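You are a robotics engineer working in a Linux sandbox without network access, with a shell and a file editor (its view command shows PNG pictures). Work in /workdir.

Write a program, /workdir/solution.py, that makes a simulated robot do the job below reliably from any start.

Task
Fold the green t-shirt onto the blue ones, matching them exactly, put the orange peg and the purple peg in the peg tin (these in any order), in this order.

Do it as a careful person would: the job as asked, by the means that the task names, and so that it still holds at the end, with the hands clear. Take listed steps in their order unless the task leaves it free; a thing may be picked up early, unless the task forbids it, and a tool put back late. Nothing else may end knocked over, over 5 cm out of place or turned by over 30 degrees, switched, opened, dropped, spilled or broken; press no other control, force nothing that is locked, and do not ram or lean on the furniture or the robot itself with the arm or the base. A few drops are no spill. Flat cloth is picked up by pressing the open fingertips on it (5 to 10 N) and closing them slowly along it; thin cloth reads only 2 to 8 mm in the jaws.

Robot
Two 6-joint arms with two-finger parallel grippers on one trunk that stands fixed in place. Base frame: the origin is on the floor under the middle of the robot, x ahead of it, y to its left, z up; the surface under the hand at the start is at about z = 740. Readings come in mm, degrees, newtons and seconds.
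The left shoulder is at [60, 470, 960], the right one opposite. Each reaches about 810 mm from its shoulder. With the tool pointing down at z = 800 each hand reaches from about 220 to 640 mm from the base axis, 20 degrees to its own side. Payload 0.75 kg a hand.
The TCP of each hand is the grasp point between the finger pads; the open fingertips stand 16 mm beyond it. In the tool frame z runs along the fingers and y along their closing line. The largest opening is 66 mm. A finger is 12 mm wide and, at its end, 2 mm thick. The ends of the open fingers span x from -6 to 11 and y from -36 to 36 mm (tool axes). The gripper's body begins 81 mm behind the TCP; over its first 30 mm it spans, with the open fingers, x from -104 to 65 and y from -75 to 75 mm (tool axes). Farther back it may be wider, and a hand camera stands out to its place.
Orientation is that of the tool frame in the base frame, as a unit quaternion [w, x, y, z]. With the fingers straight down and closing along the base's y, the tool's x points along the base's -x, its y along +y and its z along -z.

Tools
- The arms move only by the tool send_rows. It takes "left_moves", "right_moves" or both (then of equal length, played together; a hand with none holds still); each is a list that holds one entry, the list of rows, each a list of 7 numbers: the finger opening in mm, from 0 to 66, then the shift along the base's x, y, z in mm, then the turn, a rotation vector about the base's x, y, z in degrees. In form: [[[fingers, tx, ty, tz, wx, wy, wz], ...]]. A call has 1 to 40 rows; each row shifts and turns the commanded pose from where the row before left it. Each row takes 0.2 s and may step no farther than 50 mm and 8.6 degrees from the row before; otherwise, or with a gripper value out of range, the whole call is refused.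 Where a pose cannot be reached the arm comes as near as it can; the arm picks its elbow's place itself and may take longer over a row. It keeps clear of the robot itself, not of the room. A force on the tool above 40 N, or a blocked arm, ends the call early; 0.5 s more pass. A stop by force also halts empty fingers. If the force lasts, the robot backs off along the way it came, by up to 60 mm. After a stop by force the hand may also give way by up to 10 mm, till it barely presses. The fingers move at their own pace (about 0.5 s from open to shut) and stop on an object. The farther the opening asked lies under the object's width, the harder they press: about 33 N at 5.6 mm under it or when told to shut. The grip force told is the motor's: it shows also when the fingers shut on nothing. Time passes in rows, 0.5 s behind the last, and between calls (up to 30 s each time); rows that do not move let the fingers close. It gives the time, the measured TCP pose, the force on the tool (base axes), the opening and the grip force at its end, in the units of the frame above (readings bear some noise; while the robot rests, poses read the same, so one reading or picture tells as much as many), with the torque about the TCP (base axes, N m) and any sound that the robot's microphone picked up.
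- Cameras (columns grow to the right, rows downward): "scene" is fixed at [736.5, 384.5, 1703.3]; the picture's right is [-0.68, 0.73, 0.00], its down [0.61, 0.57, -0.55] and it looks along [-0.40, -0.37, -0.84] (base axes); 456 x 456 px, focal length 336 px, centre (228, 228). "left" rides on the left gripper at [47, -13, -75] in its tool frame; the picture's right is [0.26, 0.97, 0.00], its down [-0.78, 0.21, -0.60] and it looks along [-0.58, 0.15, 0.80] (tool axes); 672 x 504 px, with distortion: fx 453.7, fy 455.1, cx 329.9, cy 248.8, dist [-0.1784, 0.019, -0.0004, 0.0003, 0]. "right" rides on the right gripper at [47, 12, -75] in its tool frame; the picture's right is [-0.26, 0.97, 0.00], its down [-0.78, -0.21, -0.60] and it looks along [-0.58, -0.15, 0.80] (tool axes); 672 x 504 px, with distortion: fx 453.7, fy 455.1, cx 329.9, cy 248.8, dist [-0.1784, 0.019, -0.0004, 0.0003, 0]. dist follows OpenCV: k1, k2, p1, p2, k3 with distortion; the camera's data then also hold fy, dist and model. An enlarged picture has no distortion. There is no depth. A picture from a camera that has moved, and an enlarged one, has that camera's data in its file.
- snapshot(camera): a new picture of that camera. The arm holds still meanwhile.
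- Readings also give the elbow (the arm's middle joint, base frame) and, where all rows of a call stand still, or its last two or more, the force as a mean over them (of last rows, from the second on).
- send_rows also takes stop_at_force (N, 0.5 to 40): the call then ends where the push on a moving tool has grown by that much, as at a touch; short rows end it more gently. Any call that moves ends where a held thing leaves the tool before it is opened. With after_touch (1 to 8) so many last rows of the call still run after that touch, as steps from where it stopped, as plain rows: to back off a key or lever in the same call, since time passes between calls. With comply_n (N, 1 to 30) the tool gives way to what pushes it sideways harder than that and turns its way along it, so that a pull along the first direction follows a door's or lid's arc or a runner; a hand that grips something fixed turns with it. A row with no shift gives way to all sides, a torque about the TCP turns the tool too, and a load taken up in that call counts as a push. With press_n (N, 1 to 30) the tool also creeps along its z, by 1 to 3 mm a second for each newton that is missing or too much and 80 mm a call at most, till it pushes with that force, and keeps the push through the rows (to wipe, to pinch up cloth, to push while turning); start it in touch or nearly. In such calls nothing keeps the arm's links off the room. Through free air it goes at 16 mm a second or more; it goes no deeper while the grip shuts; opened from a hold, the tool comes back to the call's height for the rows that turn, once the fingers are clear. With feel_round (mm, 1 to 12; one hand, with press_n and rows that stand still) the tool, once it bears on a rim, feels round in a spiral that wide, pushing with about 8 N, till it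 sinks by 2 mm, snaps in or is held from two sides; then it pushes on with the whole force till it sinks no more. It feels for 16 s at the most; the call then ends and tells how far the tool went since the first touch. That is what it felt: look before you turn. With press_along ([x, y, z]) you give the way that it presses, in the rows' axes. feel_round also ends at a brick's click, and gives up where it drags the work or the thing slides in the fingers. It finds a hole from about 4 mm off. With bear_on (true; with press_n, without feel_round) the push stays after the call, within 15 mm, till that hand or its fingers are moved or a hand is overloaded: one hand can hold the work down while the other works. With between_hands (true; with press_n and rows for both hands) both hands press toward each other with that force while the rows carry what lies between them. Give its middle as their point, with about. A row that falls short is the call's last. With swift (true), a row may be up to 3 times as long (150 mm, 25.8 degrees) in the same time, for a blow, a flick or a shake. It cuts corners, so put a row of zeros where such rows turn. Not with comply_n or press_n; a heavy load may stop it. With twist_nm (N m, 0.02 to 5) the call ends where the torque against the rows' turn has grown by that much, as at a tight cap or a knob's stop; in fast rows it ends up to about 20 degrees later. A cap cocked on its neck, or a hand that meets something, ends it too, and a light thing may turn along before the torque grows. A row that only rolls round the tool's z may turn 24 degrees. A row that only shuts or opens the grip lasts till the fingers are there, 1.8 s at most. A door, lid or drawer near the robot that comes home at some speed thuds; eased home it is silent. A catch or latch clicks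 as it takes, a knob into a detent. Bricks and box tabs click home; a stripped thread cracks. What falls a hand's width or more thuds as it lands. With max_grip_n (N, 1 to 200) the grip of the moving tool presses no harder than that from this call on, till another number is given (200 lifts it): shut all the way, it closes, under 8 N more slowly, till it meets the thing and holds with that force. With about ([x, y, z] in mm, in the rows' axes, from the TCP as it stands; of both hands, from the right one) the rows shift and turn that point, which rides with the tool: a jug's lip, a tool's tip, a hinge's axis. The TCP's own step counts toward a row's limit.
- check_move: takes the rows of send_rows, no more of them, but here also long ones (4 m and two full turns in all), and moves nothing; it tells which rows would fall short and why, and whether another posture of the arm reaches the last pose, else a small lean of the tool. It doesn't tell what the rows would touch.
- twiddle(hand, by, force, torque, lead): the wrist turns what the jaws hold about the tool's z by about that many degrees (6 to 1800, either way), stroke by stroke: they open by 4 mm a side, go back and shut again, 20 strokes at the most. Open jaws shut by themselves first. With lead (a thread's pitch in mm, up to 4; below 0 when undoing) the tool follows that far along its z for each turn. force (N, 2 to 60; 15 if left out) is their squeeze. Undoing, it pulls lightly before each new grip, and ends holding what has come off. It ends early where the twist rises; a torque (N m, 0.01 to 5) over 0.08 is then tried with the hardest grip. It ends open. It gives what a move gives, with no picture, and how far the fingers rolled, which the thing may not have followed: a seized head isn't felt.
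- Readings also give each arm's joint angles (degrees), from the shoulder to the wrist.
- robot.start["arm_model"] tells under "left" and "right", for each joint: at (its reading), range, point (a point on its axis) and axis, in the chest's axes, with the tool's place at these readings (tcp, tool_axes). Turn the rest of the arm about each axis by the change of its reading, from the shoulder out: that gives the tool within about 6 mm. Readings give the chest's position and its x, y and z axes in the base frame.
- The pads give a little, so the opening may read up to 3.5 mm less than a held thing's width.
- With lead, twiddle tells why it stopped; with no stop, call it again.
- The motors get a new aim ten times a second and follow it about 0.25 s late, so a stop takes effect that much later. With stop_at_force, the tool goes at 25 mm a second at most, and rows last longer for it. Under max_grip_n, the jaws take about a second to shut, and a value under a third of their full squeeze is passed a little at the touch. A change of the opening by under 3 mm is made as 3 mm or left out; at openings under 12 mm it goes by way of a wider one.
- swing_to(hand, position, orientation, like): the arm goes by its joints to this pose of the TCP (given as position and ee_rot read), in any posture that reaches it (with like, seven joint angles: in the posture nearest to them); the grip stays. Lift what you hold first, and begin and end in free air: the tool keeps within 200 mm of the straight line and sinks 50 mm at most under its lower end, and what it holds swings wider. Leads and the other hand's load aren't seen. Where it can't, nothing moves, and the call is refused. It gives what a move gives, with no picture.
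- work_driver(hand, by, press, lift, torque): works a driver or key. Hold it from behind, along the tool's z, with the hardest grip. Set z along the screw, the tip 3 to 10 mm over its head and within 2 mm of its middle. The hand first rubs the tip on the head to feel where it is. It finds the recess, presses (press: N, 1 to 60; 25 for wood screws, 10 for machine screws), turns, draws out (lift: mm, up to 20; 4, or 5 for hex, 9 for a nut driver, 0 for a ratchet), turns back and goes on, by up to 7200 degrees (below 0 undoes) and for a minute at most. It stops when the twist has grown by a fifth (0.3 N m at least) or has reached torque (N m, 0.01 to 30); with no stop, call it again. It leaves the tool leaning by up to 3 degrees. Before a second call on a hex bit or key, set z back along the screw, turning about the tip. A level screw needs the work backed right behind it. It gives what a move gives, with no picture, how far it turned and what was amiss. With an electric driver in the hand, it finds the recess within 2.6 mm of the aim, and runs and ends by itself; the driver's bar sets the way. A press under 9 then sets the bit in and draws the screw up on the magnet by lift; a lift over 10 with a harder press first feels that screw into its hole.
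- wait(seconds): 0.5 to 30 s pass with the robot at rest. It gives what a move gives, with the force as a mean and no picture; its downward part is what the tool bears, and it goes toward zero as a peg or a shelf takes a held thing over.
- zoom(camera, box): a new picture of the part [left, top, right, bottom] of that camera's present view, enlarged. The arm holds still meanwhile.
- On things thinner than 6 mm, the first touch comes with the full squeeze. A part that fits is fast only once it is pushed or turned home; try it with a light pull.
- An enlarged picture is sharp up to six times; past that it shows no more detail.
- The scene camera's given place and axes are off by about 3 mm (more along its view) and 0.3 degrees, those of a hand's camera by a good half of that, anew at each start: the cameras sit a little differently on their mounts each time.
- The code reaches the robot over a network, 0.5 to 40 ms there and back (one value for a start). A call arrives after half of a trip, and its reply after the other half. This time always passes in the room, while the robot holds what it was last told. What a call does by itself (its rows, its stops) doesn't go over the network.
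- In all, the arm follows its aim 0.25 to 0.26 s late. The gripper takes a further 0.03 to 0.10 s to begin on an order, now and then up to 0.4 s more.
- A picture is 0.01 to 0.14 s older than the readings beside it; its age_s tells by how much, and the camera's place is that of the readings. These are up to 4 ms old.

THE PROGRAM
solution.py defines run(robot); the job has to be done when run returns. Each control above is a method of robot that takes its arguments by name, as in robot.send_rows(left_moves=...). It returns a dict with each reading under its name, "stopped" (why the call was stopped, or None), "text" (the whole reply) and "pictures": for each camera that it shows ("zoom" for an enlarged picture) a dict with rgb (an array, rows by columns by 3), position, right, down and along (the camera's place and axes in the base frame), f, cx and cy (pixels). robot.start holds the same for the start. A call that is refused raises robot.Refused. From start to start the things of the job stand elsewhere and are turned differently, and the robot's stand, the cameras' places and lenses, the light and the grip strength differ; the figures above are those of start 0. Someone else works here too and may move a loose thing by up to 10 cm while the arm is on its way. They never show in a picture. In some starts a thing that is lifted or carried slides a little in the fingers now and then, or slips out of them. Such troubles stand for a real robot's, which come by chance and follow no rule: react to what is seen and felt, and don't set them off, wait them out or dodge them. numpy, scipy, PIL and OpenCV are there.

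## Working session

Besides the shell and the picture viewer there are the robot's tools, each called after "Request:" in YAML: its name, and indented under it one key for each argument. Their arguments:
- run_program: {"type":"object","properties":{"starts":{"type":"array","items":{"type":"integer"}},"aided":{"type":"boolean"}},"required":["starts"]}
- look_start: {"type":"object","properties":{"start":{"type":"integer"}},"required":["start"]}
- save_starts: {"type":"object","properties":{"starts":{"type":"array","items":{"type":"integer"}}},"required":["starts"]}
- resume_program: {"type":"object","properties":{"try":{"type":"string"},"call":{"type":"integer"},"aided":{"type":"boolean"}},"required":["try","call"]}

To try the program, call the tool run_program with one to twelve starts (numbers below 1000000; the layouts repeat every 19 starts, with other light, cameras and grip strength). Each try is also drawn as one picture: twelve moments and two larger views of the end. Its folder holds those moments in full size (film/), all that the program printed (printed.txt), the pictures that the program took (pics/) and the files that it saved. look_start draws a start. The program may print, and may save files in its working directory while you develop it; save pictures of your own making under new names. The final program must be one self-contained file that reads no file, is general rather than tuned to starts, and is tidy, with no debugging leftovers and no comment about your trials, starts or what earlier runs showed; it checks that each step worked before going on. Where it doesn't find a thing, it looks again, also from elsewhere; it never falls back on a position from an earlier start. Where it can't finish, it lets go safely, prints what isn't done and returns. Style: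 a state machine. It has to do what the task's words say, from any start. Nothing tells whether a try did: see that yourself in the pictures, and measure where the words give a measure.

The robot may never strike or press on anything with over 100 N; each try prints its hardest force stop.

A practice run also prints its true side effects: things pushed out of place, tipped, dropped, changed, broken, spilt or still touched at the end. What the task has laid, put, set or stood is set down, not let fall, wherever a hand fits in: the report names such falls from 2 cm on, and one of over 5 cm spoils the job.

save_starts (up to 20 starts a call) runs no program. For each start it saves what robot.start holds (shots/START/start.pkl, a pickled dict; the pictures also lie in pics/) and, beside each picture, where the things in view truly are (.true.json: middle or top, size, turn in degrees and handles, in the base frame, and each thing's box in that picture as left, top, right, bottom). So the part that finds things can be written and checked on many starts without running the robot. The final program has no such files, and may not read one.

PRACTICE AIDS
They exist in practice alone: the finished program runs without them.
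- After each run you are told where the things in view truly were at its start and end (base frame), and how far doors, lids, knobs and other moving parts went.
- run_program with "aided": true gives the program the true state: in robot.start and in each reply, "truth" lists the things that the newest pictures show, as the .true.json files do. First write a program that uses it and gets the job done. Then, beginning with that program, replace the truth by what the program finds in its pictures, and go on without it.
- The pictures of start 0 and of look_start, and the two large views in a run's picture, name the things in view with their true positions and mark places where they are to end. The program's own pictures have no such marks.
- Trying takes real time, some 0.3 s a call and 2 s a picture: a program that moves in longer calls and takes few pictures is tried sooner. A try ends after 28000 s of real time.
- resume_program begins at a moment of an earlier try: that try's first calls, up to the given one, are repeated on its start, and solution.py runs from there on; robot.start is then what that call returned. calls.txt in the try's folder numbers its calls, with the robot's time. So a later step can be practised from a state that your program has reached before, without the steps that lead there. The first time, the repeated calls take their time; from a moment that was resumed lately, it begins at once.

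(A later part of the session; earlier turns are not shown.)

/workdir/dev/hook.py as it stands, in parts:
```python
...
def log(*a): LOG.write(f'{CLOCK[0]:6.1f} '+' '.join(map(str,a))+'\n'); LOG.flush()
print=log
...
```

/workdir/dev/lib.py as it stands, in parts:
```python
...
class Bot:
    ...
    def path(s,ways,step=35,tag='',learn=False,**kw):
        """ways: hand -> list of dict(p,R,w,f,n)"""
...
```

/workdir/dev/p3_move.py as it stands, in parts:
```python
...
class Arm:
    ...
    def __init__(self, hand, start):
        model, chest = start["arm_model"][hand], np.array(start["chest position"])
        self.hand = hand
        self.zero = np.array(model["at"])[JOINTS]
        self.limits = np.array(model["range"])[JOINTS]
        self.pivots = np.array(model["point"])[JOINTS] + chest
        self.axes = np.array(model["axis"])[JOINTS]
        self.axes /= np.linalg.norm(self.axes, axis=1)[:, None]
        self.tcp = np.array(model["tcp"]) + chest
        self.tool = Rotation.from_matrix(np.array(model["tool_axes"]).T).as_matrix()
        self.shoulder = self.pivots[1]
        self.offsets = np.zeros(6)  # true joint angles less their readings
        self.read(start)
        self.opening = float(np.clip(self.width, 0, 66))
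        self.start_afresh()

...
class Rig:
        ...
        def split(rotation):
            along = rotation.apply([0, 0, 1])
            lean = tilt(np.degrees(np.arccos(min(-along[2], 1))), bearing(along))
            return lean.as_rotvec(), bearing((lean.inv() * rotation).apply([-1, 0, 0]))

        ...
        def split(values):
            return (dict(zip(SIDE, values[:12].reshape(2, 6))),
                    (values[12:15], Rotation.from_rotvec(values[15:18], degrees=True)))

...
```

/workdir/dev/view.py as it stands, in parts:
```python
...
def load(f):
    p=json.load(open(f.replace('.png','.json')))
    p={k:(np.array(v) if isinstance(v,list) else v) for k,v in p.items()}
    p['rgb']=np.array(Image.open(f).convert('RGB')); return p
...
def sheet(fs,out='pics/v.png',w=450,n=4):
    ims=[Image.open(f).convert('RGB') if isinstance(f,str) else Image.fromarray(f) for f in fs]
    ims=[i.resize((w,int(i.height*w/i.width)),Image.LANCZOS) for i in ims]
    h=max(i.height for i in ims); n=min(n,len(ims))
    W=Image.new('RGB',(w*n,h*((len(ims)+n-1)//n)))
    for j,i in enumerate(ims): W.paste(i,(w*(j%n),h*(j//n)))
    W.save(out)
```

```bash
cd /workdir; ls runs | tail -14; ls runs/030_start229; cat runs/030_start229/log.txt | cut -c1-220 | tail -75; cat dev/seq.py dev/stg.py; python3 -c "
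import json;d=json.load(open('shots/0/'+[f for f in __import__('os').listdir('shots/0') if f.endswith('true.json')][0])) if 0 else None" ; ls shots/0 shots/0/pics
```

```text
029_start241
029_start243
030_start228
030_start229
030_start230
030_start231
030_start232
030_start233
030_start234
030_start235
030_start237
030_start238
030_start241
030_start243
calls.txt
film
film.png
log.txt
mark_0.pkl
mark_113.pkl
mark_20.pkl
mark_25.pkl
mark_30.pkl
mark_47.pkl
mark_52.pkl
mark_62.pkl
mark_72.pkl
mark_89.pkl
mark_97.pkl
mark_99.pkl
pics
printed.txt
solution.py
top_01_open.png
top_02_open.png
top_03_open.png
top_04_purple.png
top_05_open.png
top_06_shift.png
top_07_one_side.png
top_08_shift.png
top_09_strip.png
top_10_shift.png
top_11_shift.png
top_12_halved.png
top_13_blue.png
top_14_packet.png
top_15_packet.png
top_16_shift.png
top_17_grabbed.png
top_18_over.png
top_19_leaning.png
top_20_laid.png
top_21_end.png
top_22_end.png
  74.4   touch_down<pinch r tip=[ 536. -253.  745.] e=[-2. -2. -2.] Fz=2 w=44.0 
  76.0   touch_down<pinch r tip=[ 537. -252.  742.] e=[ 0. -1.  6.] Fz=10 w=43.8 press 
  77.7   pinch<fold_side r tip=[ 544. -230.  743.] e=[ 7. -0.  5.] Fz=8 w=2.1 press 
  81.6   fold_side<fold_right r tip=[563.  36. 765.] e=[-0.  2. -7.] Fz=2 w=2.0 
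  83.8   fold_side<fold_right r tip=[533.  34. 826.] e=[ -2.  -1. -16.] Fz=-1 w=35.0 
  86.9   park<find_shirt r tip=[ 374. -357.  945.] e=[ 4. -0.  5.] Fz=-0 w=35.0 
  86.9 SEE one_side (212,1,-1.6) [166. 264. 167.] share 0.98 | true hem [233, -55, 747] [225, 168, 742] neck [653, -8, 742] top 769
  86.9 STATE FOLD_LEFT call 62
  90.0   travel<hover l tip=[549. 244. 800.] e=[-6.  2. -5.] Fz=1 w=44.1 
  91.0   hover<pinch l tip=[549. 244. 773.] e=[-6.  2. -7.] Fz=1 w=44.1 
  91.0 SEE shift [ 1. -3.  0.]
  92.3   touch_down<pinch l tip=[558. 237. 749.] e=[ 3. -1.  2.] Fz=2 w=44.1 
  93.9   touch_down<pinch l tip=[560. 236. 742.] e=[ 5. -3.  6.] Fz=9 w=44.0 press 
  95.6   pinch<fold_side l tip=[563. 216. 742.] e=[ 8. -0.  5.] Fz=8 w=2.4 press 
  99.5   fold_side<fold_left l tip=[565. -49. 761.] e=[ -2.  -0. -11.] Fz=1 w=2.4 
 101.8   fold_side<fold_left l tip=[537. -48. 828.] e=[ -1.   0. -14.] Fz=-3 w=35.4 
 104.9   park<find_shirt l tip=[375. 358. 946.] e=[5. 0. 6.] Fz=-1 w=35.4 
 104.9 SEE strip (211,9,-3.1) [ 73. 432.  85.] share 0.98 | true hem [238, -52, 746] [243, 68, 753] neck [651, -16, 742] top 772
 104.9 STATE FOLD_HEM call 72
 107.9   travel<hover r tip=[250. -67. 801.] e=[-2. -3. -7.] Fz=2 w=47.0 
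 108.8   hover<pinch r tip=[249. -66. 780.] e=[-3. -2. -3.] Fz=0 w=47.0 
 108.8 SEE edge 1
 110.2   touch_down<pinch r tip=[251. -63. 750.] e=[-1.  0. -0.] Fz=2 w=47.0 
 111.7   touch_down<pinch r tip=[251. -63. 744.] e=[-1.  1.  6.] Fz=14 w=47.6 press 
 113.4   pinch<fold_hem r tip=[254. -32. 745.] e=[5. 8. 3.] Fz=8 w=7.6 press 
 115.8   fold_hem<run r tip=[256. -40. 754.] e=[ 2.  5. -2.] Fz=3 w=6.9 
 118.1   travel<hover l tip=[257.  78. 800.] e=[-3.  1. -8.] Fz=1 w=47.5 
 119.0   hover<pinch l tip=[256.  77. 780.] e=[-3. -1. -3.] Fz=2 w=47.5 
 119.0 SEE edge 6
 120.4   touch_down<pinch l tip=[262.  66. 752.] e=[ 3. -5.  2.] Fz=2 w=47.5 
 121.9   touch_down<pinch l tip=[262.  65. 744.] e=[ 3. -6.  6.] Fz=14 w=48.2 press 
 123.6   pinch<fold_hem l tip=[260.  42. 745.] e=[ 6. -6.  3.] Fz=8 w=6.7 press 
 126.0   fold_hem<run l tip=[260.  51. 752.] e=[ 1. -2. -4.] Fz=1 w=5.7 
 133.3   fold_hem<run r tip=[573. -61. 771.] e=[ 3.  2. -4.] Fz=2 w=6.7 
 133.3   fold_hem<run l tip=[577.  34. 770.] e=[ 2. -1. -5.] Fz=1 w=5.7 
 133.3 NOTE halved | true hem [603, -57, 775] [604, 35, 774] neck [650, -12, 742] top 793 blue [307, -436] -89
 137.0   fold_hem<run r tip=[ 572. -143.  855.] e=[ -1.   0. -10.] Fz=-2 w=23.7 
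 137.0   fold_hem<run l tip=[584. 115. 854.] e=[ -2.   1. -11.] Fz=-2 w=23.8 
 137.0 STATE BRING_ALONGSIDE call 89
 144.4   park<bring_alongside l tip=[363. 168. 938.] e=[-1.  2. -2.] Fz=0 w=23.8 
 144.4   park<bring_alongside r tip=[ 371. -584.  941.] e=[ 1. -1.  2.] Fz=0 w=23.7 
 144.4 SEE blue scene (295,-439,0.9) | true [307.0, -436.0, 771.0] -89.0
 144.4 SEE packet (540,-11,-1.7) [80. 97. 80.] share 0.98 | true hem [604, -70, 770] [607, 48, 768] neck [650, -12, 742] top 787
 148.6   travel<bring_alongside r tip=[535. -11. 796.] e=[ -4.   0. -14.] Fz=2 w=65.9 
 149.9   touch_down<bring_alongside r tip=[538.  -9. 756.] e=[-1.  2. -3.] Fz=3 w=65.9 
 151.6   touch_down<bring_alongside r tip=[541.  -6. 753.] e=[ 1.  5. 10.] Fz=8 w=65.9 press 
 157.5   bring_alongside<run r tip=[ 312. -226.  749.] e=[14. 17.  2.] Fz=12 w=65.9 press 
 158.9   bring_alongside<run r tip=[ 322. -220.  814.] e=[10.  6. -6.] Fz=-3 w=65.9 
 158.9 STATE BRING_ALONGSIDE call 97
 161.2   park<find_shirt l tip=[295. 236. 943.] e=[ 2. -1.  4.] Fz=1 w=23.8 
 161.2   park<find_shirt r tip=[ 376. -357.  936.] e=[ 6. -0. -3.] Fz=-3 w=65.9 
 161.2 SEE packet (312,-234,0.9) [81. 97. 81.] share 0.95 | true hem [380, -287, 768] [377, -171, 766] neck [422, -230, 742] top 786
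 161.2 STATE STACK call 99
 163.5   travel<hover r tip=[ 311. -164.  838.] e=[ 3.  5. -6.] Fz=2 w=65.9 
 164.5   hover<pinch r tip=[ 308. -169.  816.] e=[ 0. -0. -3.] Fz=2 w=65.9 
 164.5 SEE edge -10
 166.0   touch_down<pinch r tip=[ 313. -153.  767.] e=[5. 5. 1.] Fz=1 w=65.9 
 167.6   touch_down<pinch r tip=[ 312. -152.  760.] e=[4. 6. 3.] Fz=11 w=64.8 press 
 169.3   pinch<stack r tip=[ 314. -178.  747.] e=[6. 8. 9.] Fz=10 w=7.4 
 169.3 NOTE grabbed | true hem [380, -290, 768] [374, -178, 767] neck [422, -234, 742] top 786 blue [307, -436] -89
 173.0   stack<run r tip=[ 295. -341.  836.] e=[-0.  2. -7.] Fz=-2 w=7.0 
 173.0 NOTE over | true hem [374, -327, 772] [360, -350, 837] neck [410, -306, 772] top 868 blue [307, -436] -89
 175.2   stack<run r tip=[ 301. -438.  837.] e=[ 9.  5. -3.] Fz=-1 w=7.0 
 175.2 NOTE leaning | true hem [373, -336, 777] [362, -451, 824] neck [407, -370, 784] top 870 blue [307, -436] -89
 176.9   stack<run r tip=[ 306. -502.  805.] e=[13. -3. -3.] Fz=2 w=7.0 
 176.9 NOTE laid | true hem [375, -379, 787] [369, -507, 792] neck [410, -419, 783] top 836 blue [307, -438] -89
 179.6   stack<run r tip=[ 296. -560.  920.] e=[2. 0. 0.] Fz=-2 w=23.9 
 179.6 STATE SQUARE_UP call 113
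 184.9   travel<overhead_view r tip=[ 293. -427. 1062.] e=[-10.   5.  -1.] Fz=-2 w=65.9 
 184.9 SEE end (303,-438,5.9) [95. 91. 95.] share 0.84 | true hem [375, -379, 787] [370, -508, 787] neck [411, -419, 783] top 827
 184.9    END centre on pile [8. 0.] yaw 5.0 extent [-117.  -99.] [118. 101.] blue [307, -438] -89
 190.3   park<square_up r tip=[ 393. -470.  934.] e=[ 3. -0. -6.] Fz=-1 w=65.9 
 190.3 SEE end (305,-442,7.4) [82. 96. 82.] share 0.85 | true hem [375, -379, 787] [370, -508, 787] neck [411, -419, 783] top 827
 190.3    END centre on pile [10. -4.] yaw 6.5 extent [-121. -103.] [129. 108.] blue [307, -438] -89
 190.3 TROUBLE dev stop
"""python3 dev/seq.py RUN starts(comma or -) width name[:index] ...  -> pics/v.png"""
import sys,glob,os,re; sys.path.insert(0,'/workdir/dev')
from view import *
n=sys.argv[1]; runs=sorted(glob.glob(f'/workdir/runs/{n}_*'),key=lambda d:int(re.search(r'start(\d+)',d).group(1)))
if sys.argv[2]!='-': runs=[d for d in runs if re.search(r'start(\d+)',d).group(1) in sys.argv[2].split(',')]
w,_,cols=sys.argv[3].partition('x'); fs=[]
for d in runs:
    T=sorted(glob.glob(d+'/top_*.png'))
    for a in sys.argv[4:]:
        name,_,i=a.partition(':'); c=[t for t in T if t.endswith('_'+name+'.png')]
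        try: im=np.array(Image.open(c[int(i or 0)]).convert('RGB'))
        except IndexError: im=np.zeros((9,10,3),np.uint8)
        if name in('packet','strip','one_side'):
            g=(im[...,1].astype(int)>im[...,0]*1.15)&(im[...,1].astype(int)>im[...,2]*1.15); P=np.argwhere(g)
            if len(P):
                c=np.median(P,0).astype(int); h=170 if name=='packet' else 260; im=np.pad(im,((h,h),(h,h),(0,0)))[c[0]:c[0]+2*h,c[1]:c[1]+2*h]
        im=cv2.resize(im,(int(w),int(w)),interpolation=cv2.INTER_AREA)
        if a==sys.argv[4]: cv2.putText(im,re.search(r'start(\d+)',d).group(1),(3,16),0,.55,(0,0,0),2)
        fs.append(im)
sheet(fs,'/workdir/pics/v.png',w=int(w),n=int(cols or len(sys.argv)-4))
"""python3 dev/stg.py RUN keys: hem middle minus neck (in y) and hem gap at each stage; end neck vs pile"""
import sys,glob,re,ast,numpy as np
for d in sorted(glob.glob(f'/workdir/runs/{sys.argv[1]}_*'),key=lambda d:(int(d.split('start')[1])%19,int(d.split('start')[1]))):
    L=open(d+'/log.txt').read().split('\n'); P=ast.literal_eval(L[0][7:]); out=[]
    for name,i,tag in (('SEE strip',0,'S'),('NOTE halved',0,'H'),('SEE packet',0,'P'),('SEE packet',-1,'P2'),('NOTE grabbed',0,'G'),('NOTE laid',0,'L'),('SEE end',-1,'E')):
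        c=[l for l in L if name in l and 'true hem' in l]
        if not c: continue
        m=re.search(r'true hem (\[.*?\]) (\[.*?\]) neck (\[.*?\]) top (\d+)',c[i])
        a,b,n=[np.array(ast.literal_eval(m.group(i))) for i in (1,2,3)]
        out.append(f"{tag} {(a[1]+b[1])/2-n[1]:+3.0f}/{np.linalg.norm((a-b)[:2]):3.0f}")
    B=re.findall(r'blue (\[.*?\]) (-?[\d.]+)','\n'.join(L))
    if B:
        c=np.array(ast.literal_eval(B[-1][0])); y=np.radians(float(B[-1][1])+90); y=(y+np.pi/2)%np.pi-np.pi/2; R=np.array([[np.cos(y),np.sin(y)],[-np.sin(y),np.cos(y)]])
        out.append('| neck %+.0f,%+.0f hem %+.0f,%+.0f top %s'%(*(R@(n[:2]-c)-(100,0)),*(R@((a+b)[:2]/2-c)),m.group(4)))
    w=re.findall(r'pinch<stack.* w=([\d.]+)','\n'.join(L))
    print(d.split('start')[1],int(d.split('start')[1])%19,[P[k] for k in sys.argv[2:]],' '.join(out),'w',*w)
shots/0:
pics
start.pkl

shots/0/pics:
000_left.json
000_left.png
000_left.true.json
000_right.json
000_right.png
000_right.true.json
000_scene.json
000_scene.png
000_scene.true.json
```

```bash
cd /workdir; python3 dev/seq.py 030 - 260x6 end:0 ; python3 dev/stg.py 030 bite
```

```text
228 0 [42] S  +6/ 84 H  +4/ 71 P  +4/ 84 P2 +10/ 79 G +20/ 86 L  +4/ 74 E  +4/ 74 | neck -1,+14 hem +71,+17 top 818 w 7.4
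229 1 [42] S +24/120 H  +1/ 92 P  +1/118 P2  +1/116 G  +0/112 L -24/128 E -24/129 | neck +4,+17 hem +65,-7 top 827 w 7.4
230 2 [48] S +14/142 H  +5/ 98 P  -8/135 P2 -10/134 G -10/132 L  +2/146 E  +2/147 | neck -13,+14 hem +52,+16 top 831 w 7.7
231 3 [48] S +22/118 H  +4/ 83 P  +9/108 P2  +8/108 | neck +20,+194 hem +76,+202 top 779 w 8.8 24.8
232 4 [48] S +28/ 70 H  +4/ 69 P  +4/ 72 P2  +5/ 70 G  +4/ 68 L  -6/ 74 E  -7/ 73 | neck -0,+9 hem +80,+3 top 821 w 7.4
233 5 [42] S  -3/124 H  -8/ 98 P -10/113 P2  -6/105 G  -2/113 L  +1/137 E  +0/138 | neck +4,+14 hem +44,+9 top 822 w 7.8
234 6 [48] S +10/ 55 H -10/ 80 P -11/ 78 P2 -12/ 77 G -14/ 76 L  -2/100 E  -2/ 99 | neck +1,+17 hem +73,+14 top 832 w 7.2
235 7 [42] S +20/113 H  -7/ 80 P  -6/110 P2  -6/105 G  -3/110 L  -4/115 E  -4/115 | neck -5,+11 hem +71,+9 top 818 w 7.6
237 9 [48] S  +2/113 H  +0/ 83 P  +5/105 P2 +10/102 G  +8/ 96 L -27/128 E -30/131 | neck +9,+18 hem +67,-12 top 820 w 8.6
238 10 [42] S +26/108 H  -7/ 87 P  -3/109 P2  -5/104 G  +3/110 L  -2/117 E  -4/117 | neck -2,+11 hem +73,+8 top 821 w 7.9
241 13 [48] S +31/113 H +13/ 80 P +21/103 P2 +19/101 G +18/ 89 L -42/120 E -46/125 | neck +2,+18 hem +66,-28 top 830 w 8.1
243 15 [42] S +24/117 H  -4/ 92 P  -4/ 93 P2 -10/ 99 G -14/ 97 L +110/ 62 E +110/ 60 | neck +1,-21 hem +32,+86 top 840 w 4.9
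```

View /workdir/pics/v.png

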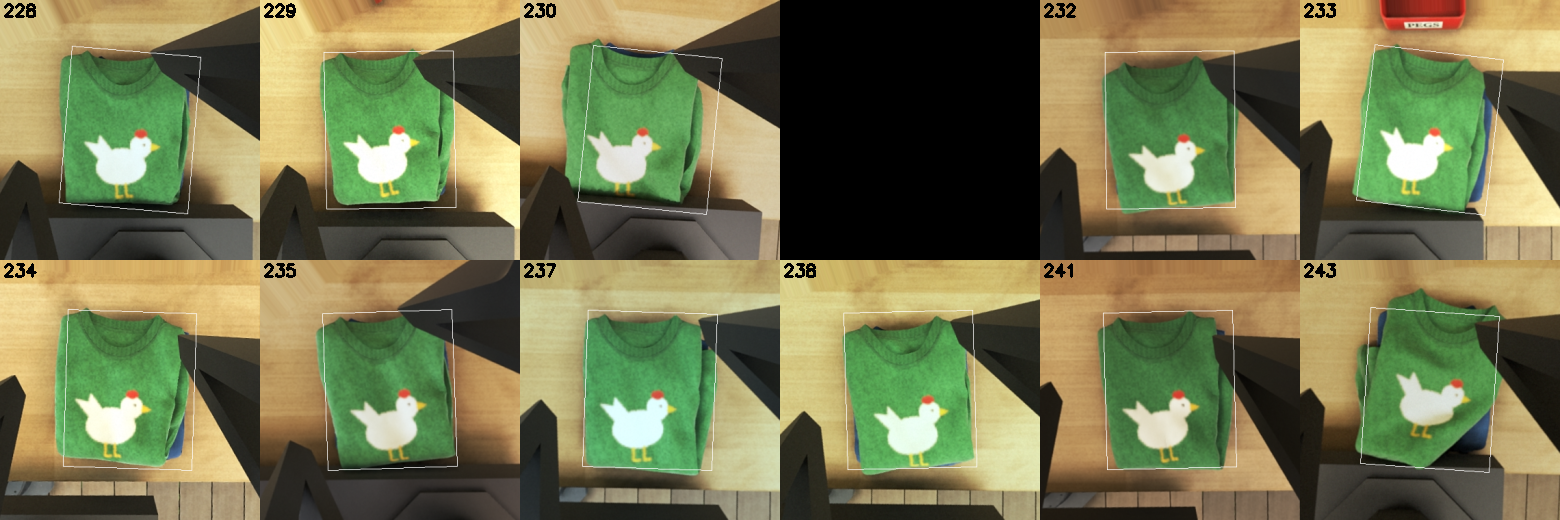

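```bash
cd /workdir; cat shots/0/pics/000_scene.true.json | python3 -c "
import json,sys
d=json.load(sys.stdin)
for o in (d if isinstance(d,list) else d.get('things',d)): print(json.dumps(o)[:900])"; cat runs/030_start229/printed.txt | tail -20
```

```text
{"name": "green t-shirt", "centre": [413.0, -20.0, 742.0], "corners": [[182.0, -187.0, 742.0], [528.0, -272.0, 743.0], [528.0, 232.0, 743.0], [182.0, 146.0, 742.0]], "top_z": 748.0, "own_corners": [[182.0, -187.0, 742.0], [182.0, 146.0, 742.0], [528.0, 232.0, 743.0], [528.0, -272.0, 743.0]], "lies_open": 1.0, "neck": [616.0, -20.0, 742.0], "box": [128, 192, 279, 340]}
{"name": "orange peg", "centre": [314.0, 396.0, 748.0], "size": [88.0, 17.0, 16.0], "yaw": 149.0, "tilt": 0, "foot_top_z": [740.0, 756.0], "box": [316, 317, 347, 331]}
{"name": "wash tin", "top": [575.0, -424.0, 744.0], "size": [124.0, 79.0], "yaw": -77.0}
{"name": "purple peg", "centre": [386.0, 224.0, 748.0], "size": [88.0, 17.0, 16.0], "yaw": -138.0, "tilt": 0, "foot_top_z": [740.0, 756.0], "box": [266, 288, 273, 317]}
{"name": "peg tin", "centre": [575.0, -424.0, 762.0], "size": [130.0, 85.0, 45.0], "yaw": -77.0, "tilt": 0, "foot_top_z": [740.0, 785.0], "box": [64, 198, 111, 235]}
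{"name": "folded blue t-shirt", "centre": [295.0, -439.0, 771.0], "size": [189.0, 229.0, 21.0], "yaw": -93.0, "tilt": 0, "foot_top_z": [761.0, 782.0], "box": [115, 144, 183, 195]}
{"name": "folded blue t-shirt", "centre": [293.0, -439.0, 750.0], "size": [189.0, 229.0, 21.0], "yaw": -96.0, "tilt": 0, "foot_top_z": [738.0, 762.0], "box": [120, 166, 186, 198]}
{"name": "potted basil", "centre": [797.0, -710.0, 822.0], "size": [118.0, 118.0, 165.0], "yaw": -90.0, "tilt": 0, "foot_top_z": [740.0, 905.0]}
```

```bash
cd /workdir; echo "--- stops"; grep -H "STOP" runs/0{19,2?,30}_*/log.txt | sed 's/runs\///; s/\/log.txt//' | cut -c1-250 | tail -30
echo "--- shares"; python3 - <<'E'
import glob,re,collections,numpy as np
S=collections.defaultdict(list)
for f in glob.glob('/workdir/runs/02[578]_*/log.txt')+glob.glob('/workdir/runs/030_*/log.txt'):
    for l in open(f):
        m=re.search(r'SEE (open|one_side|strip|packet|end) \(.*?\) (\[.*?\])? ?share ([\d.]+)',l)
        if m: S[m.group(1)].append((float(m.group(3)),m.group(2)))
for k,v in S.items(): print(k,len(v),np.percentile([a for a,b in v],[0,5,25,50,100]), sorted(v)[:4])
E
python3 - <<'E'
import json
for k in range(19):
    d=json.load(open(f'/workdir/shots/{k}/pics/000_scene.true.json')); d=d if isinstance(d,list) else d['things']
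    g=lambda n:[o for o in d if o['name']==n]
    t=g('peg tin')[0]; b=max(g('folded blue t-shirt'),key=lambda o:o['centre'][2]); s=g('green t-shirt')[0]
    print(k,'tin',t['centre'][:2],t['yaw'],'pile',b['centre'][:2],b['yaw']+90,'hem',s['own_corners'][0][:2],s['own_corners'][1][:2],[ (o['centre'][:2],o['yaw']) for n in('orange peg','purple peg') for o in g(n)])
E
```

```text
--- stops
019_start10: 122.0   touch_down<pinch r tip=[ 396. -171.  761.] e=[0. 0. 0.] Fz=1 w=63.6 STOP stopped in row 5 (right hand): the force on the tool passed its limit at 47 N (the readings are from after the stop); the commande
019_start11: 179.9   touch_down<pinch r tip=[ 355. -198.  760.] e=[0. 0. 0.] Fz=4 w=65.1 STOP stopped in row 5 (right hand): the force on the tool passed its limit at 47 N (the readings are from after the stop); the commande
019_start13: 209.6   touch_down<pinch r tip=[ 406. -241.  761.] e=[0. 0. 0.] Fz=-2 w=60.9 STOP stopped in row 5 (right hand): the force on the tool passed its limit at 44 N (the readings are from after the stop); the commande
019_start14: 152.6   touch_down<pinch r tip=[ 340. -212.  762.] e=[0. 0. 0.] Fz=-0 w=63.8 STOP stopped in row 5 (right hand): the force on the tool passed its limit at 49 N (the readings are from after the stop); the commande
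019_start15: 147.6   touch_down<pinch r tip=[ 339. -214.  755.] e=[0. 0. 0.] Fz=10 w=63.9 STOP stopped in row 5 (right hand): the force on the tool passed its limit at 45 N (the readings are from after the stop); the commande
019_start16: 144.7   touch_down<pinch r tip=[ 350. -129.  757.] e=[0. 0. 0.] Fz=1 w=63.2 STOP stopped in row 5 (right hand): the force on the tool passed its limit at 40 N (the readings are from after the stop); the commande
019_start18: 165.6   touch_down<pinch r tip=[ 331. -182.  759.] e=[0. 0. 0.] Fz=-2 w=61.8 STOP stopped in row 5 (right hand): the force on the tool passed its limit at 46 N (the readings are from after the stop); the commande
019_start22: 154.1   touch_down<pinch r tip=[ 358. -277.  757.] e=[0. 0. 0.] Fz=-2 w=62.0 STOP stopped in row 4 (right hand): the force on the tool passed its limit at 51 N (the readings are from after the stop); the commande
019_start27: 119.0   touch_down<pinch r tip=[ 338. -119.  761.] e=[0. 0. 0.] Fz=5 w=65.1 STOP stopped in row 4 (right hand): the force on the tool passed its limit at 42 N (the readings are from after the stop); the commande
019_start4:  76.0   pinch<fold_hem l tip=[271.  47. 740.] e=[0. 0. 0.] Fz=2 w=43.8 press STOP stopped in row 2 (left hand): the force on the tool passed its limit at 40 N (the readings are from after the stop); the commanded
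019_start4: 129.0   touch_down<pinch r tip=[ 375. -179.  761.] e=[0. 0. 0.] Fz=-1 w=61.5 STOP stopped in row 4 (right hand): the force on the tool passed its limit at 51 N (the readings are from after the stop); the commande
019_start5: 155.4   touch_down<pinch r tip=[ 380. -220.  759.] e=[0. 0. 0.] Fz=1 w=63.0 STOP stopped in row 5 (right hand): the force on the tool passed its limit at 45 N (the readings are from after the stop); the commande
019_start6: 178.0   touch_down<pinch r tip=[ 400. -264.  756.] e=[0. 0. 0.] Fz=-2 w=61.8 STOP stopped in row 4 (right hand): the force on the tool passed its limit at 45 N (the readings are from after the stop); the commande
030_start231: 174.2   pinch<stack r tip=[ 322. -321.  747.] e=[0. 0. 0.] Fz=9 w=8.8 STOP stopped in row 5 (right hand): the force on the tool passed its limit at 40 N (the readings are from after the stop); the commande
--- shares
open 112 [0.96 0.99 1.   1.   1.  ] [(0.96, None), (0.96, None), (0.98, None), (0.98, None)]
one_side 36 [0.94 0.97 0.98 0.99 1.  ] [(0.94, '[166. 264. 167.]'), (0.97, '[166. 264. 167.]'), (0.97, '[166. 264. 167.]'), (0.97, '[166. 264. 167.]')]
strip 36 [0.88   0.9025 0.9675 0.98   1.    ] [(0.88, '[ 73. 427.  96.]'), (0.88, '[ 99. 427.  96.]'), (0.91, '[ 87. 430.  89.]'), (0.94, '[ 84. 436.  74.]')]
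packet 79 [0.69  0.807 0.885 0.94  1.   ] [(0.69, '[108. 111. 108.]'), (0.7, '[101. 112. 101.]'), (0.76, '[93. 92. 93.]'), (0.78, '[92. 92. 92.]')]
end 68 [0.41   0.517  0.6775 0.77   1.    ] [(0.41, '[ 66. 124.  66.]'), (0.47, '[97. 87. 97.]'), (0.51, '[118.  73. 118.]'), (0.51, '[99. 89. 99.]')]
0 tin [575.0, -424.0] -77.0 pile [295.0, -439.0] -3.0 hem [182.0, -187.0] [182.0, 146.0] [([314.0, 396.0], 149.0), ([386.0, 224.0], -138.0)]
1 tin [569.0, -369.0] -101.0 pile [307.0, -436.0] 1.0 hem [193.0, -187.0] [193.0, 146.0] [([334.0, 308.0], -90.0), ([605.0, 288.0], -101.0)]
2 tin [592.0, -334.0] -86.0 pile [295.0, -421.0] -2.0 hem [182.0, -187.0] [182.0, 146.0] [([287.0, 395.0], 141.0), ([367.0, 300.0], -8.0)]Traceback (most recent call last):
  File "<stdin>", line 5, in <module>
IndexError: list index out of range
```

```bash
cd /workdir; grep -h -A14 "STATE STOW_PEG" runs/019_start10/log.txt | cut -c1-200 | head -20; grep -h "touch_down<stow" runs/019_*/log.txt | grep press | cut -c1-150; ls runs/019_start10/pics | tail -20
```

```text
 167.9 STATE STOW_PEG call 99
 167.9 SEE red scene (670,-387,83.4) | true [670.0, -386.0, 762.0] -96.0
 167.9 SEE orange scene (342,0,-80.8) | true [338.0, 1.0, 748.0] 99.0
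 173.0   travel<pick_peg r tip=[344.  -2. 805.] e=[  2.  -3. -13.] Fz=2 w=46.0 
 173.9   pick_peg<stow_peg r tip=[342.  -0. 786.] e=[ 0. -1. -7.] Fz=0 w=46.0 
 173.9 SEE orange hand (340,-6,-80.8) | true [338.0, 1.0, 748.0] 99.0
 174.9   pick_peg<stow_peg r tip=[337. -10. 760.] e=[ -3.  -5. -13.] Fz=-0 w=46.0 
 176.1   touch_down<pick_peg r tip=[339.  -7. 750.] e=[-1. -2. -0.] Fz=2 w=46.0 
 177.6   touch_down<pick_peg r tip=[338.  -8. 739.] e=[-1. -3.  5.] Fz=8 w=45.6 press 
 179.7   pick_peg<stow_peg r tip=[337.  -9. 747.] e=[-3. -4.  4.] Fz=0 w=14.0 
 181.2   pick_peg<stow_peg r tip=[339.  -7. 783.] e=[-1. -1.  3.] Fz=-2 w=14.0 
 183.3   stow_peg<run r tip=[ 522. -149.  787.] e=[2. 1. 9.] Fz=1 w=14.0 
 186.3   travel<stow_peg r tip=[ 651. -443.  828.] e=[-1.  4.  8.] Fz=1 w=14.0 
 186.3 SEE red hand None | true [670.0, -386.0, 762.0] -96.0
 190.7   park<stow_peg r tip=[ 458. -613.  945.] e=[-6.  4.  4.] Fz=-0 w=14.0 
--
 250.7 STATE STOW_PEG call 145
 252.3   park<stow_peg r tip=[ 389. -473.  948.] e=[-1. -3.  8.] Fz=1 w=21.8 
 252.3 SEE red scene (663,-388,84.0) | true [664.0, -387.0, 762.0] -96.0
 252.3 SEE purple scene (343,0,77.2) | true [341.0, 1.0, 748.0] -102.0
 219.3   touch_down<stow_peg r tip=[ 745. -358.  775.] e=[ 4.  2. 10.] Fz=8 w=13.7 press 
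 306.9   touch_down<stow_peg r tip=[ 669. -389.  753.] e=[-5.  1.  7.] Fz=8 w=14.0 press 
 279.0   touch_down<stow_peg r tip=[ 611. -447.  749.] e=[-1.  1.  3.] Fz=6 w=13.7 press 
 360.4   touch_down<stow_peg r tip=[ 588. -452.  753.] e=[-3.  4.  3.] Fz=6 w=13.7 press 
 312.4   touch_down<stow_peg r tip=[ 663. -484.  761.] e=[-1.  0.  3.] Fz=5 w=13.9 press 
 398.2   touch_down<stow_peg r tip=[ 644. -488.  761.] e=[ 1. -1.  2.] Fz=5 w=14.1 press 
 249.8   touch_down<stow_peg r tip=[ 545. -538.  766.] e=[-3.  1.  0.] Fz=3 w=13.8 press 
 343.6   touch_down<stow_peg r tip=[ 502. -514.  758.] e=[-14.   1.   0.] Fz=2 w=13.9 press 
 242.9   touch_down<stow_peg r tip=[ 542. -471.  747.] e=[-2.  0.  3.] Fz=8 w=13.9 press 
 328.1   touch_down<stow_peg r tip=[ 519. -477.  752.] e=[-8. -2.  1.] Fz=4 w=13.9 press 
 247.1   touch_down<stow_peg r tip=[ 585. -413.  752.] e=[-8.  0.  5.] Fz=8 w=13.9 press 
 328.1   touch_down<stow_peg r tip=[ 556. -420.  749.] e=[-16.  -1.   3.] Fz=7 w=13.9 press 
 258.2   touch_down<stow_peg r tip=[ 570. -455.  753.] e=[-3.  1.  6.] Fz=10 w=13.9 press 
 340.9   touch_down<stow_peg r tip=[ 550. -457.  747.] e=[-1.  1.  2.] Fz=6 w=13.9 press 
 238.2   touch_down<stow_peg r tip=[ 603. -500.  756.] e=[-1.  2.  3.] Fz=6 w=13.9 press 
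 313.5   touch_down<stow_peg r tip=[ 583. -508.  751.] e=[-2.  2.  4.] Fz=8 w=13.9 press 
 214.1   touch_down<stow_peg r tip=[ 550. -364.  749.] e=[-4. -2.  5.] Fz=10 w=13.9 press 
 296.4   touch_down<stow_peg r tip=[ 572. -363.  749.] e=[-3. -1.  5.] Fz=9 w=14.0 press 
 229.2   touch_down<stow_peg r tip=[ 611. -385.  765.] e=[-1.  0.  3.] Fz=6 w=13.9 press 
 312.0   touch_down<stow_peg r tip=[ 633. -386.  764.] e=[-0.  0.  4.] Fz=7 w=13.9 press 
 244.4   touch_down<stow_peg r tip=[ 512. -517.  752.] e=[-7.  3.  2.] Fz=6 w=14.3 press 
 320.4   touch_down<stow_peg r tip=[ 487. -519.  752.] e=[-11.   3.   1.] Fz=4 w=14.3 press 
 267.4   touch_down<stow_peg r tip=[ 678. -432.  756.] e=[-1.  2.  2.] Fz=5 w=13.8 press 
 346.7   touch_down<stow_peg r tip=[ 658. -442.  752.] e=[-4.  2.  3.] Fz=5 w=13.8 press 
182_right.json
182_right.png
190_right.json
190_right.png
193_zoom.json
193_zoom.png
195_right.json
195_right.png
197_zoom.json
197_zoom.png
199_right.json
199_right.png
202_zoom.json
202_zoom.png
204_right.json
204_right.png
206_zoom.json
206_zoom.png
212_right.json
212_right.png
```

```bash
cd /workdir; python3 - <<'E'
import json,glob
for k in range(19):
    d=[]
    for f in glob.glob(f'/workdir/shots/{k}/pics/000_*.true.json'):
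        x=json.load(open(f)); d+=x if isinstance(x,list) else x['things']
    g=lambda n:[o for o in d if o['name']==n]
    t=(g('peg tin') or [dict(centre=[0,0],yaw=0)])[0]; b=max(g('folded blue t-shirt') or [dict(centre=[0,0,0],yaw=0)],key=lambda o:o['centre'][2]); s=g('green t-shirt')[0]
    print(k,'tin',t['centre'][:2],t['yaw'],'pile',b['centre'][:2],b['yaw']+90,'hem',s['own_corners'][0][:2],s['own_corners'][1][:2],[ (o['centre'][:2],o['yaw']) for n in('orange peg','purple peg') for o in g(n)[:1]])
E
python3 - <<'E'
import sys; sys.path.insert(0,'/workdir/dev')
from view import *
fs=[np.array(Image.open(f'/workdir/runs/019_start10/pics/{n}.png').convert('RGB')) for n in ('182_right','204_right','212_right')]+[np.array(Image.open('/workdir/start0/pics/000_left.png').convert('RGB'))]
sheet(fs,'/workdir/pics/v.png',w=672,n=2)
E
```

```text
0 tin [575.0, -424.0] -77.0 pile [295.0, -439.0] -3.0 hem [182.0, -187.0] [182.0, 146.0] [([314.0, 396.0], 149.0), ([386.0, 224.0], -138.0)]
1 tin [569.0, -369.0] -101.0 pile [307.0, -436.0] 1.0 hem [193.0, -187.0] [193.0, 146.0] [([334.0, 308.0], -90.0), ([605.0, 288.0], -101.0)]
2 tin [592.0, -334.0] -86.0 pile [295.0, -421.0] -2.0 hem [182.0, -187.0] [182.0, 146.0] [([287.0, 395.0], 141.0), ([367.0, 300.0], -8.0)]
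3 tin [0, 0] 0 pile [308.0, -574.0] 0.0 hem [182.0, -257.0] [189.0, 76.0] [([329.0, 299.0], -3.0), ([210.0, 186.0], -177.0)]
4 tin [0, 0] 0 pile [359.0, -481.0] 3.0 hem [231.0, -237.0] [232.0, 96.0] [([350.0, 393.0], -53.0), ([288.0, 246.0], 154.0)]
5 tin [509.0, -520.0] -89.0 pile [299.0, -535.0] -6.0 hem [181.0, -287.0] [182.0, 46.0] [([336.0, 382.0], -137.0), ([229.0, 132.0], -179.0)]
6 tin [663.0, -448.0] -58.0 pile [345.0, -565.0] -2.0 hem [231.0, -287.0] [232.0, 46.0] [([288.0, 130.0], 6.0), ([430.0, 161.0], -80.0)]
7 tin [0, 0] 0 pile [299.0, -388.0] 4.0 hem [203.0, -172.0] [205.0, 161.0] [([250.0, 306.0], -179.0), ([396.0, 241.0], -29.0)]
8 tin [560.0, -358.0] -89.0 pile [304.0, -436.0] -3.0 hem [182.0, -187.0] [182.0, 146.0] [([311.0, 220.0], 22.0), ([409.0, 325.0], -80.0)]
9 tin [0, 0] 0 pile [343.0, -493.0] -1.0 hem [214.0, -217.0] [203.0, 116.0] [([298.0, 201.0], 174.0), ([581.0, 346.0], 45.0)]
10 tin [670.0, -386.0] -96.0 pile [346.0, -473.0] 2.0 hem [204.0, -209.0] [214.0, 124.0] [([319.0, 309.0], 98.0), ([525.0, 334.0], -103.0)]
11 tin [607.0, -446.0] -70.0 pile [346.0, -487.0] 2.0 hem [232.0, -237.0] [232.0, 96.0] [([402.0, 181.0], -123.0), ([568.0, 286.0], 64.0)]
12 tin [559.0, -361.0] -90.0 pile [295.0, -390.0] 1.0 hem [182.0, -187.0] [182.0, 146.0] [([284.0, 188.0], 148.0), ([538.0, 329.0], 50.0)]
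13 tin [0, 0] 0 pile [358.0, -564.0] 1.0 hem [250.0, -330.0] [257.0, 2.0] [([401.0, 99.0], 128.0), ([359.0, 218.0], -62.0)]
14 tin [522.0, -514.0] -69.0 pile [304.0, -519.0] 6.0 hem [195.0, -197.0] [230.0, 134.0] [([288.0, 283.0], 65.0), ([469.0, 214.0], -121.0)]
15 tin [532.0, -481.0] -78.0 pile [295.0, -513.0] -3.0 hem [181.0, -287.0] [182.0, 46.0] [([354.0, 138.0], -2.0), ([423.0, 241.0], -148.0)]
16 tin [580.0, -418.0] -72.0 pile [310.0, -431.0] 4.0 hem [215.0, -219.0] [203.0, 113.0] [([369.0, 350.0], 124.0), ([504.0, 226.0], 160.0)]
17 tin [620.0, -440.0] -79.0 pile [342.0, -511.0] -3.0 hem [240.0, -226.0] [258.0, 107.0] [([267.0, 279.0], 96.0), ([433.0, 344.0], 36.0)]
18 tin [0, 0] 0 pile [299.0, -485.0] 0.0 hem [181.0, -237.0] [182.0, 96.0] [([290.0, 143.0], -10.0), ([454.0, 206.0], 23.0)]
```

View /workdir/pics/v.png

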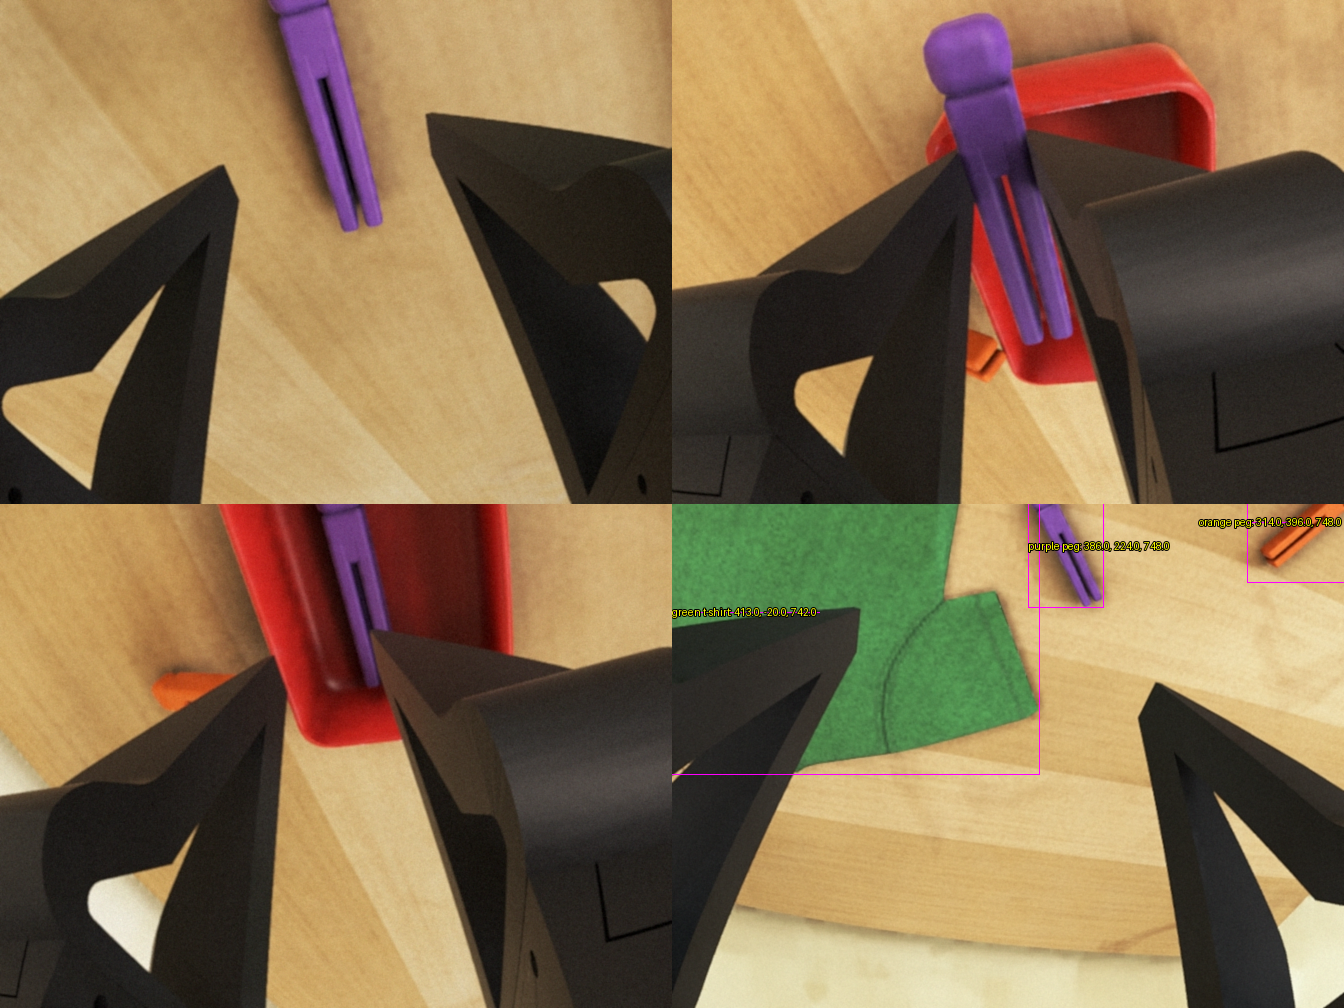

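```bash
cd /workdir; cat dev/view.py | head -40; python3 - <<'E'
import glob,re,json,numpy as np,cv2,sys
from PIL import Image
sys.path.insert(0,'/workdir/dev')
from view import sheet
fs=[]
for d in sorted(glob.glob('/workdir/runs/019_*'))+sorted(glob.glob('/workdir/runs/016_*')):
    R=sorted(glob.glob(d+'/pics/*_right.png'))
    if len(R)<8: continue
    im=np.array(Image.open(R[-1]).convert('RGB'))
    h,s,v=cv2.split(cv2.cvtColor(cv2.GaussianBlur(np.float32(im)/255,(0,0),2),cv2.COLOR_RGB2HSV)); h=(h+25)%360-25
    m=(s>.6)&(h<30)&(v>.12)
    print(d[-12:],np.histogram(h[m],np.arange(-9,31,3))[0]//100)
    fs.append(im)
sheet(fs,'/workdir/pics/v.png',w=260,n=6)
E
```

```text
import numpy as np, cv2, json, glob, sys, pickle
from PIL import Image
def load(f):
    p=json.load(open(f.replace('.png','.json')))
    p={k:(np.array(v) if isinstance(v,list) else v) for k,v in p.items()}
    p['rgb']=np.array(Image.open(f).convert('RGB')); return p
def proj(p,X):
    d=np.asarray(X,float)-p['position']
    z=d@p['along']; x=d@p['right']/z; y=d@p['down']/z
    if p.get('dist') is not None:
        k1,k2,p1,p2,k3=p['dist']; r2=x*x+y*y; g=1+k1*r2+k2*r2**2+k3*r2**3
        x,y=x*g+2*p1*x*y+p2*(r2+2*x*x),y*g+p1*(r2+2*y*y)+2*p2*x*y
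    return np.stack([p['cx']+p['f']*x,p['cy']+p.get('fy',p['f'])*y],-1)
def ray(p,uv,z):
    d=p['along']+p['right']*(uv[0]-p['cx'])/p['f']+p['down']*(uv[1]-p['cy'])/p.get('fy',p['f'])
    return p['position']+d*(z-p['position'][2])/d[2]
def top(p,x0,x1,y0,y1,z=743,s=1.5,grid=50):
    xs=np.arange(x1,x0,-1/s); ys=np.arange(y1,y0,-1/s)
    X=np.stack(np.meshgrid(xs,ys,indexing='ij'),-1); X=np.concatenate([X,np.full(X.shape[:2]+(1,),z)],-1)
    uv=(proj(p,X)-0.5).astype(np.float32)
    im=cv2.remap(p['rgb'],uv[...,0],uv[...,1],cv2.INTER_CUBIC)
    if grid:
        for x in range(int(np.ceil(x0/grid))*grid,int(x1),grid):
            r=int((x1-x)*s); im[r,::4]=255; cv2.putText(im,str(x),(0,r),0,0.4,(0,0,0),1)
        for y in range(int(np.ceil(y0/grid))*grid,int(y1),grid):
            c=min(int((y1-y)*s),im.shape[1]-1); im[::4,c]=255; cv2.putText(im,str(y),(c,12),0,0.4,(0,0,0),1)
    return im
def sheet(fs,out='pics/v.png',w=450,n=4):
    ims=[Image.open(f).convert('RGB') if isinstance(f,str) else Image.fromarray(f) for f in fs]
    ims=[i.resize((w,int(i.height*w/i.width)),Image.LANCZOS) for i in ims]
    h=max(i.height for i in ims); n=min(n,len(ims))
    W=Image.new('RGB',(w*n,h*((len(ims)+n-1)//n)))
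    for j,i in enumerate(ims): W.paste(i,(w*(j%n),h*(j//n)))
    W.save(out)
/019_start10 [  1   1   2 152 149  86   7   3  11   9   6   2  15]
/019_start11 [  0   1   1  74 175  41  31  14  28  23   0   0   0]
/019_start13 [  0   1   1  32 154  32  13  13  40  12   1   1   1]
/019_start14 [  0   0   1  69 171  43  16  12  29  24  12   0   0]
/019_start15 [  0   0   0  21 227  65  40  16   7   6   7   9  13]
/019_start16 [  0   0   4 121 152  55  15  19  39  12   0   0   0]
/019_start18 [  0   0   0   8 214  91  49  40  24  28  13   2   7]
/019_start22 [  0   0   0 108 148  56  43   9   9  13  16  15   0]
/019_start27 [  1   1   2  43 202  56  23  16  39  14  10   3   0]
s/019_start4 [  2   1   2  12 173  37   9  20  32   8   3   1   7]
s/019_start5 [  0   0   0  79 145  43  38  12   6   5   6   7  32]
s/019_start6 [  0   1   1  65 176  85  36  15  16  58  21   1   0]
/016_start24 [  0   0   1  79 184  49  48  12  14  24   8   1   8]
s/016_start3 [  0   0   1  81 188  53  48  13  12  16  25   0   0]
/016_start45 [  1   1   2  23 290  56  17  20  57   3   2   2  10]
/016_start64 [  1   1   2  59 242  57  22  17  29  23   3   1   2]
/016_start66 [  1   1   1  87 186  81  73  20  39   2   0   0   0]
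```

View /workdir/pics/v.png

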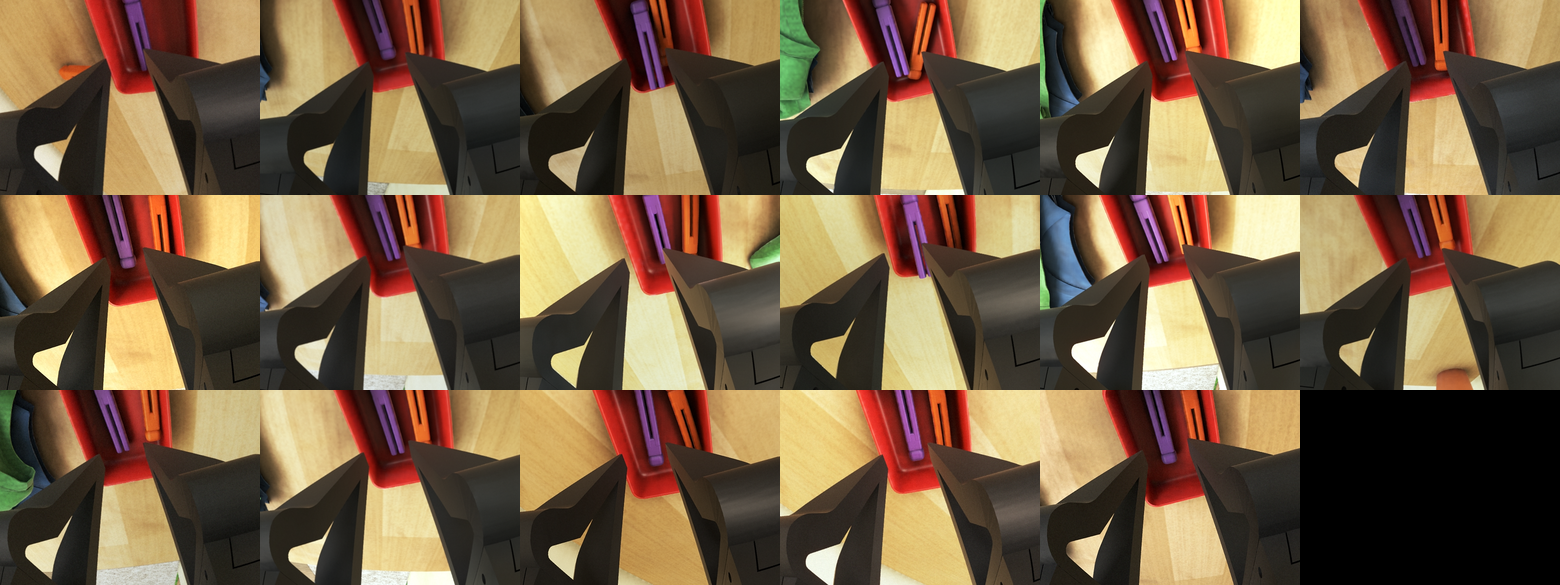

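```bash
cd /workdir; python3 - <<'E'
import glob,re,json,numpy as np,cv2,sys,pickle
from PIL import Image
sys.path.insert(0,'/workdir/dev')
from view import sheet
fs=[]
for d in sorted(glob.glob('/workdir/runs/030_*')):
    R=sorted(glob.glob(d+'/pics/*_zoom.png'))
    im=np.array(Image.open(R[-1]).convert('RGB')); h=im.shape[0]; im=im[h//6:5*h//6,h//6:5*h//6].copy(); cv2.putText(im,d[-3:],(3,20),0,.7,(0,0,0),2); fs.append(im)
sheet(fs,'/workdir/pics/v.png',w=380,n=4)
s=pickle.load(open('shots/0/start.pkl','rb')); print(s['arm_model']['right']['range'])
E
```

```text
[[-175.0, 175.0], [-104.0, 70.0], [0.0, 0.0], [2.0, 178.0], [-175.0, 175.0], [-105.0, 126.0], [-175.0, 175.0]]
```

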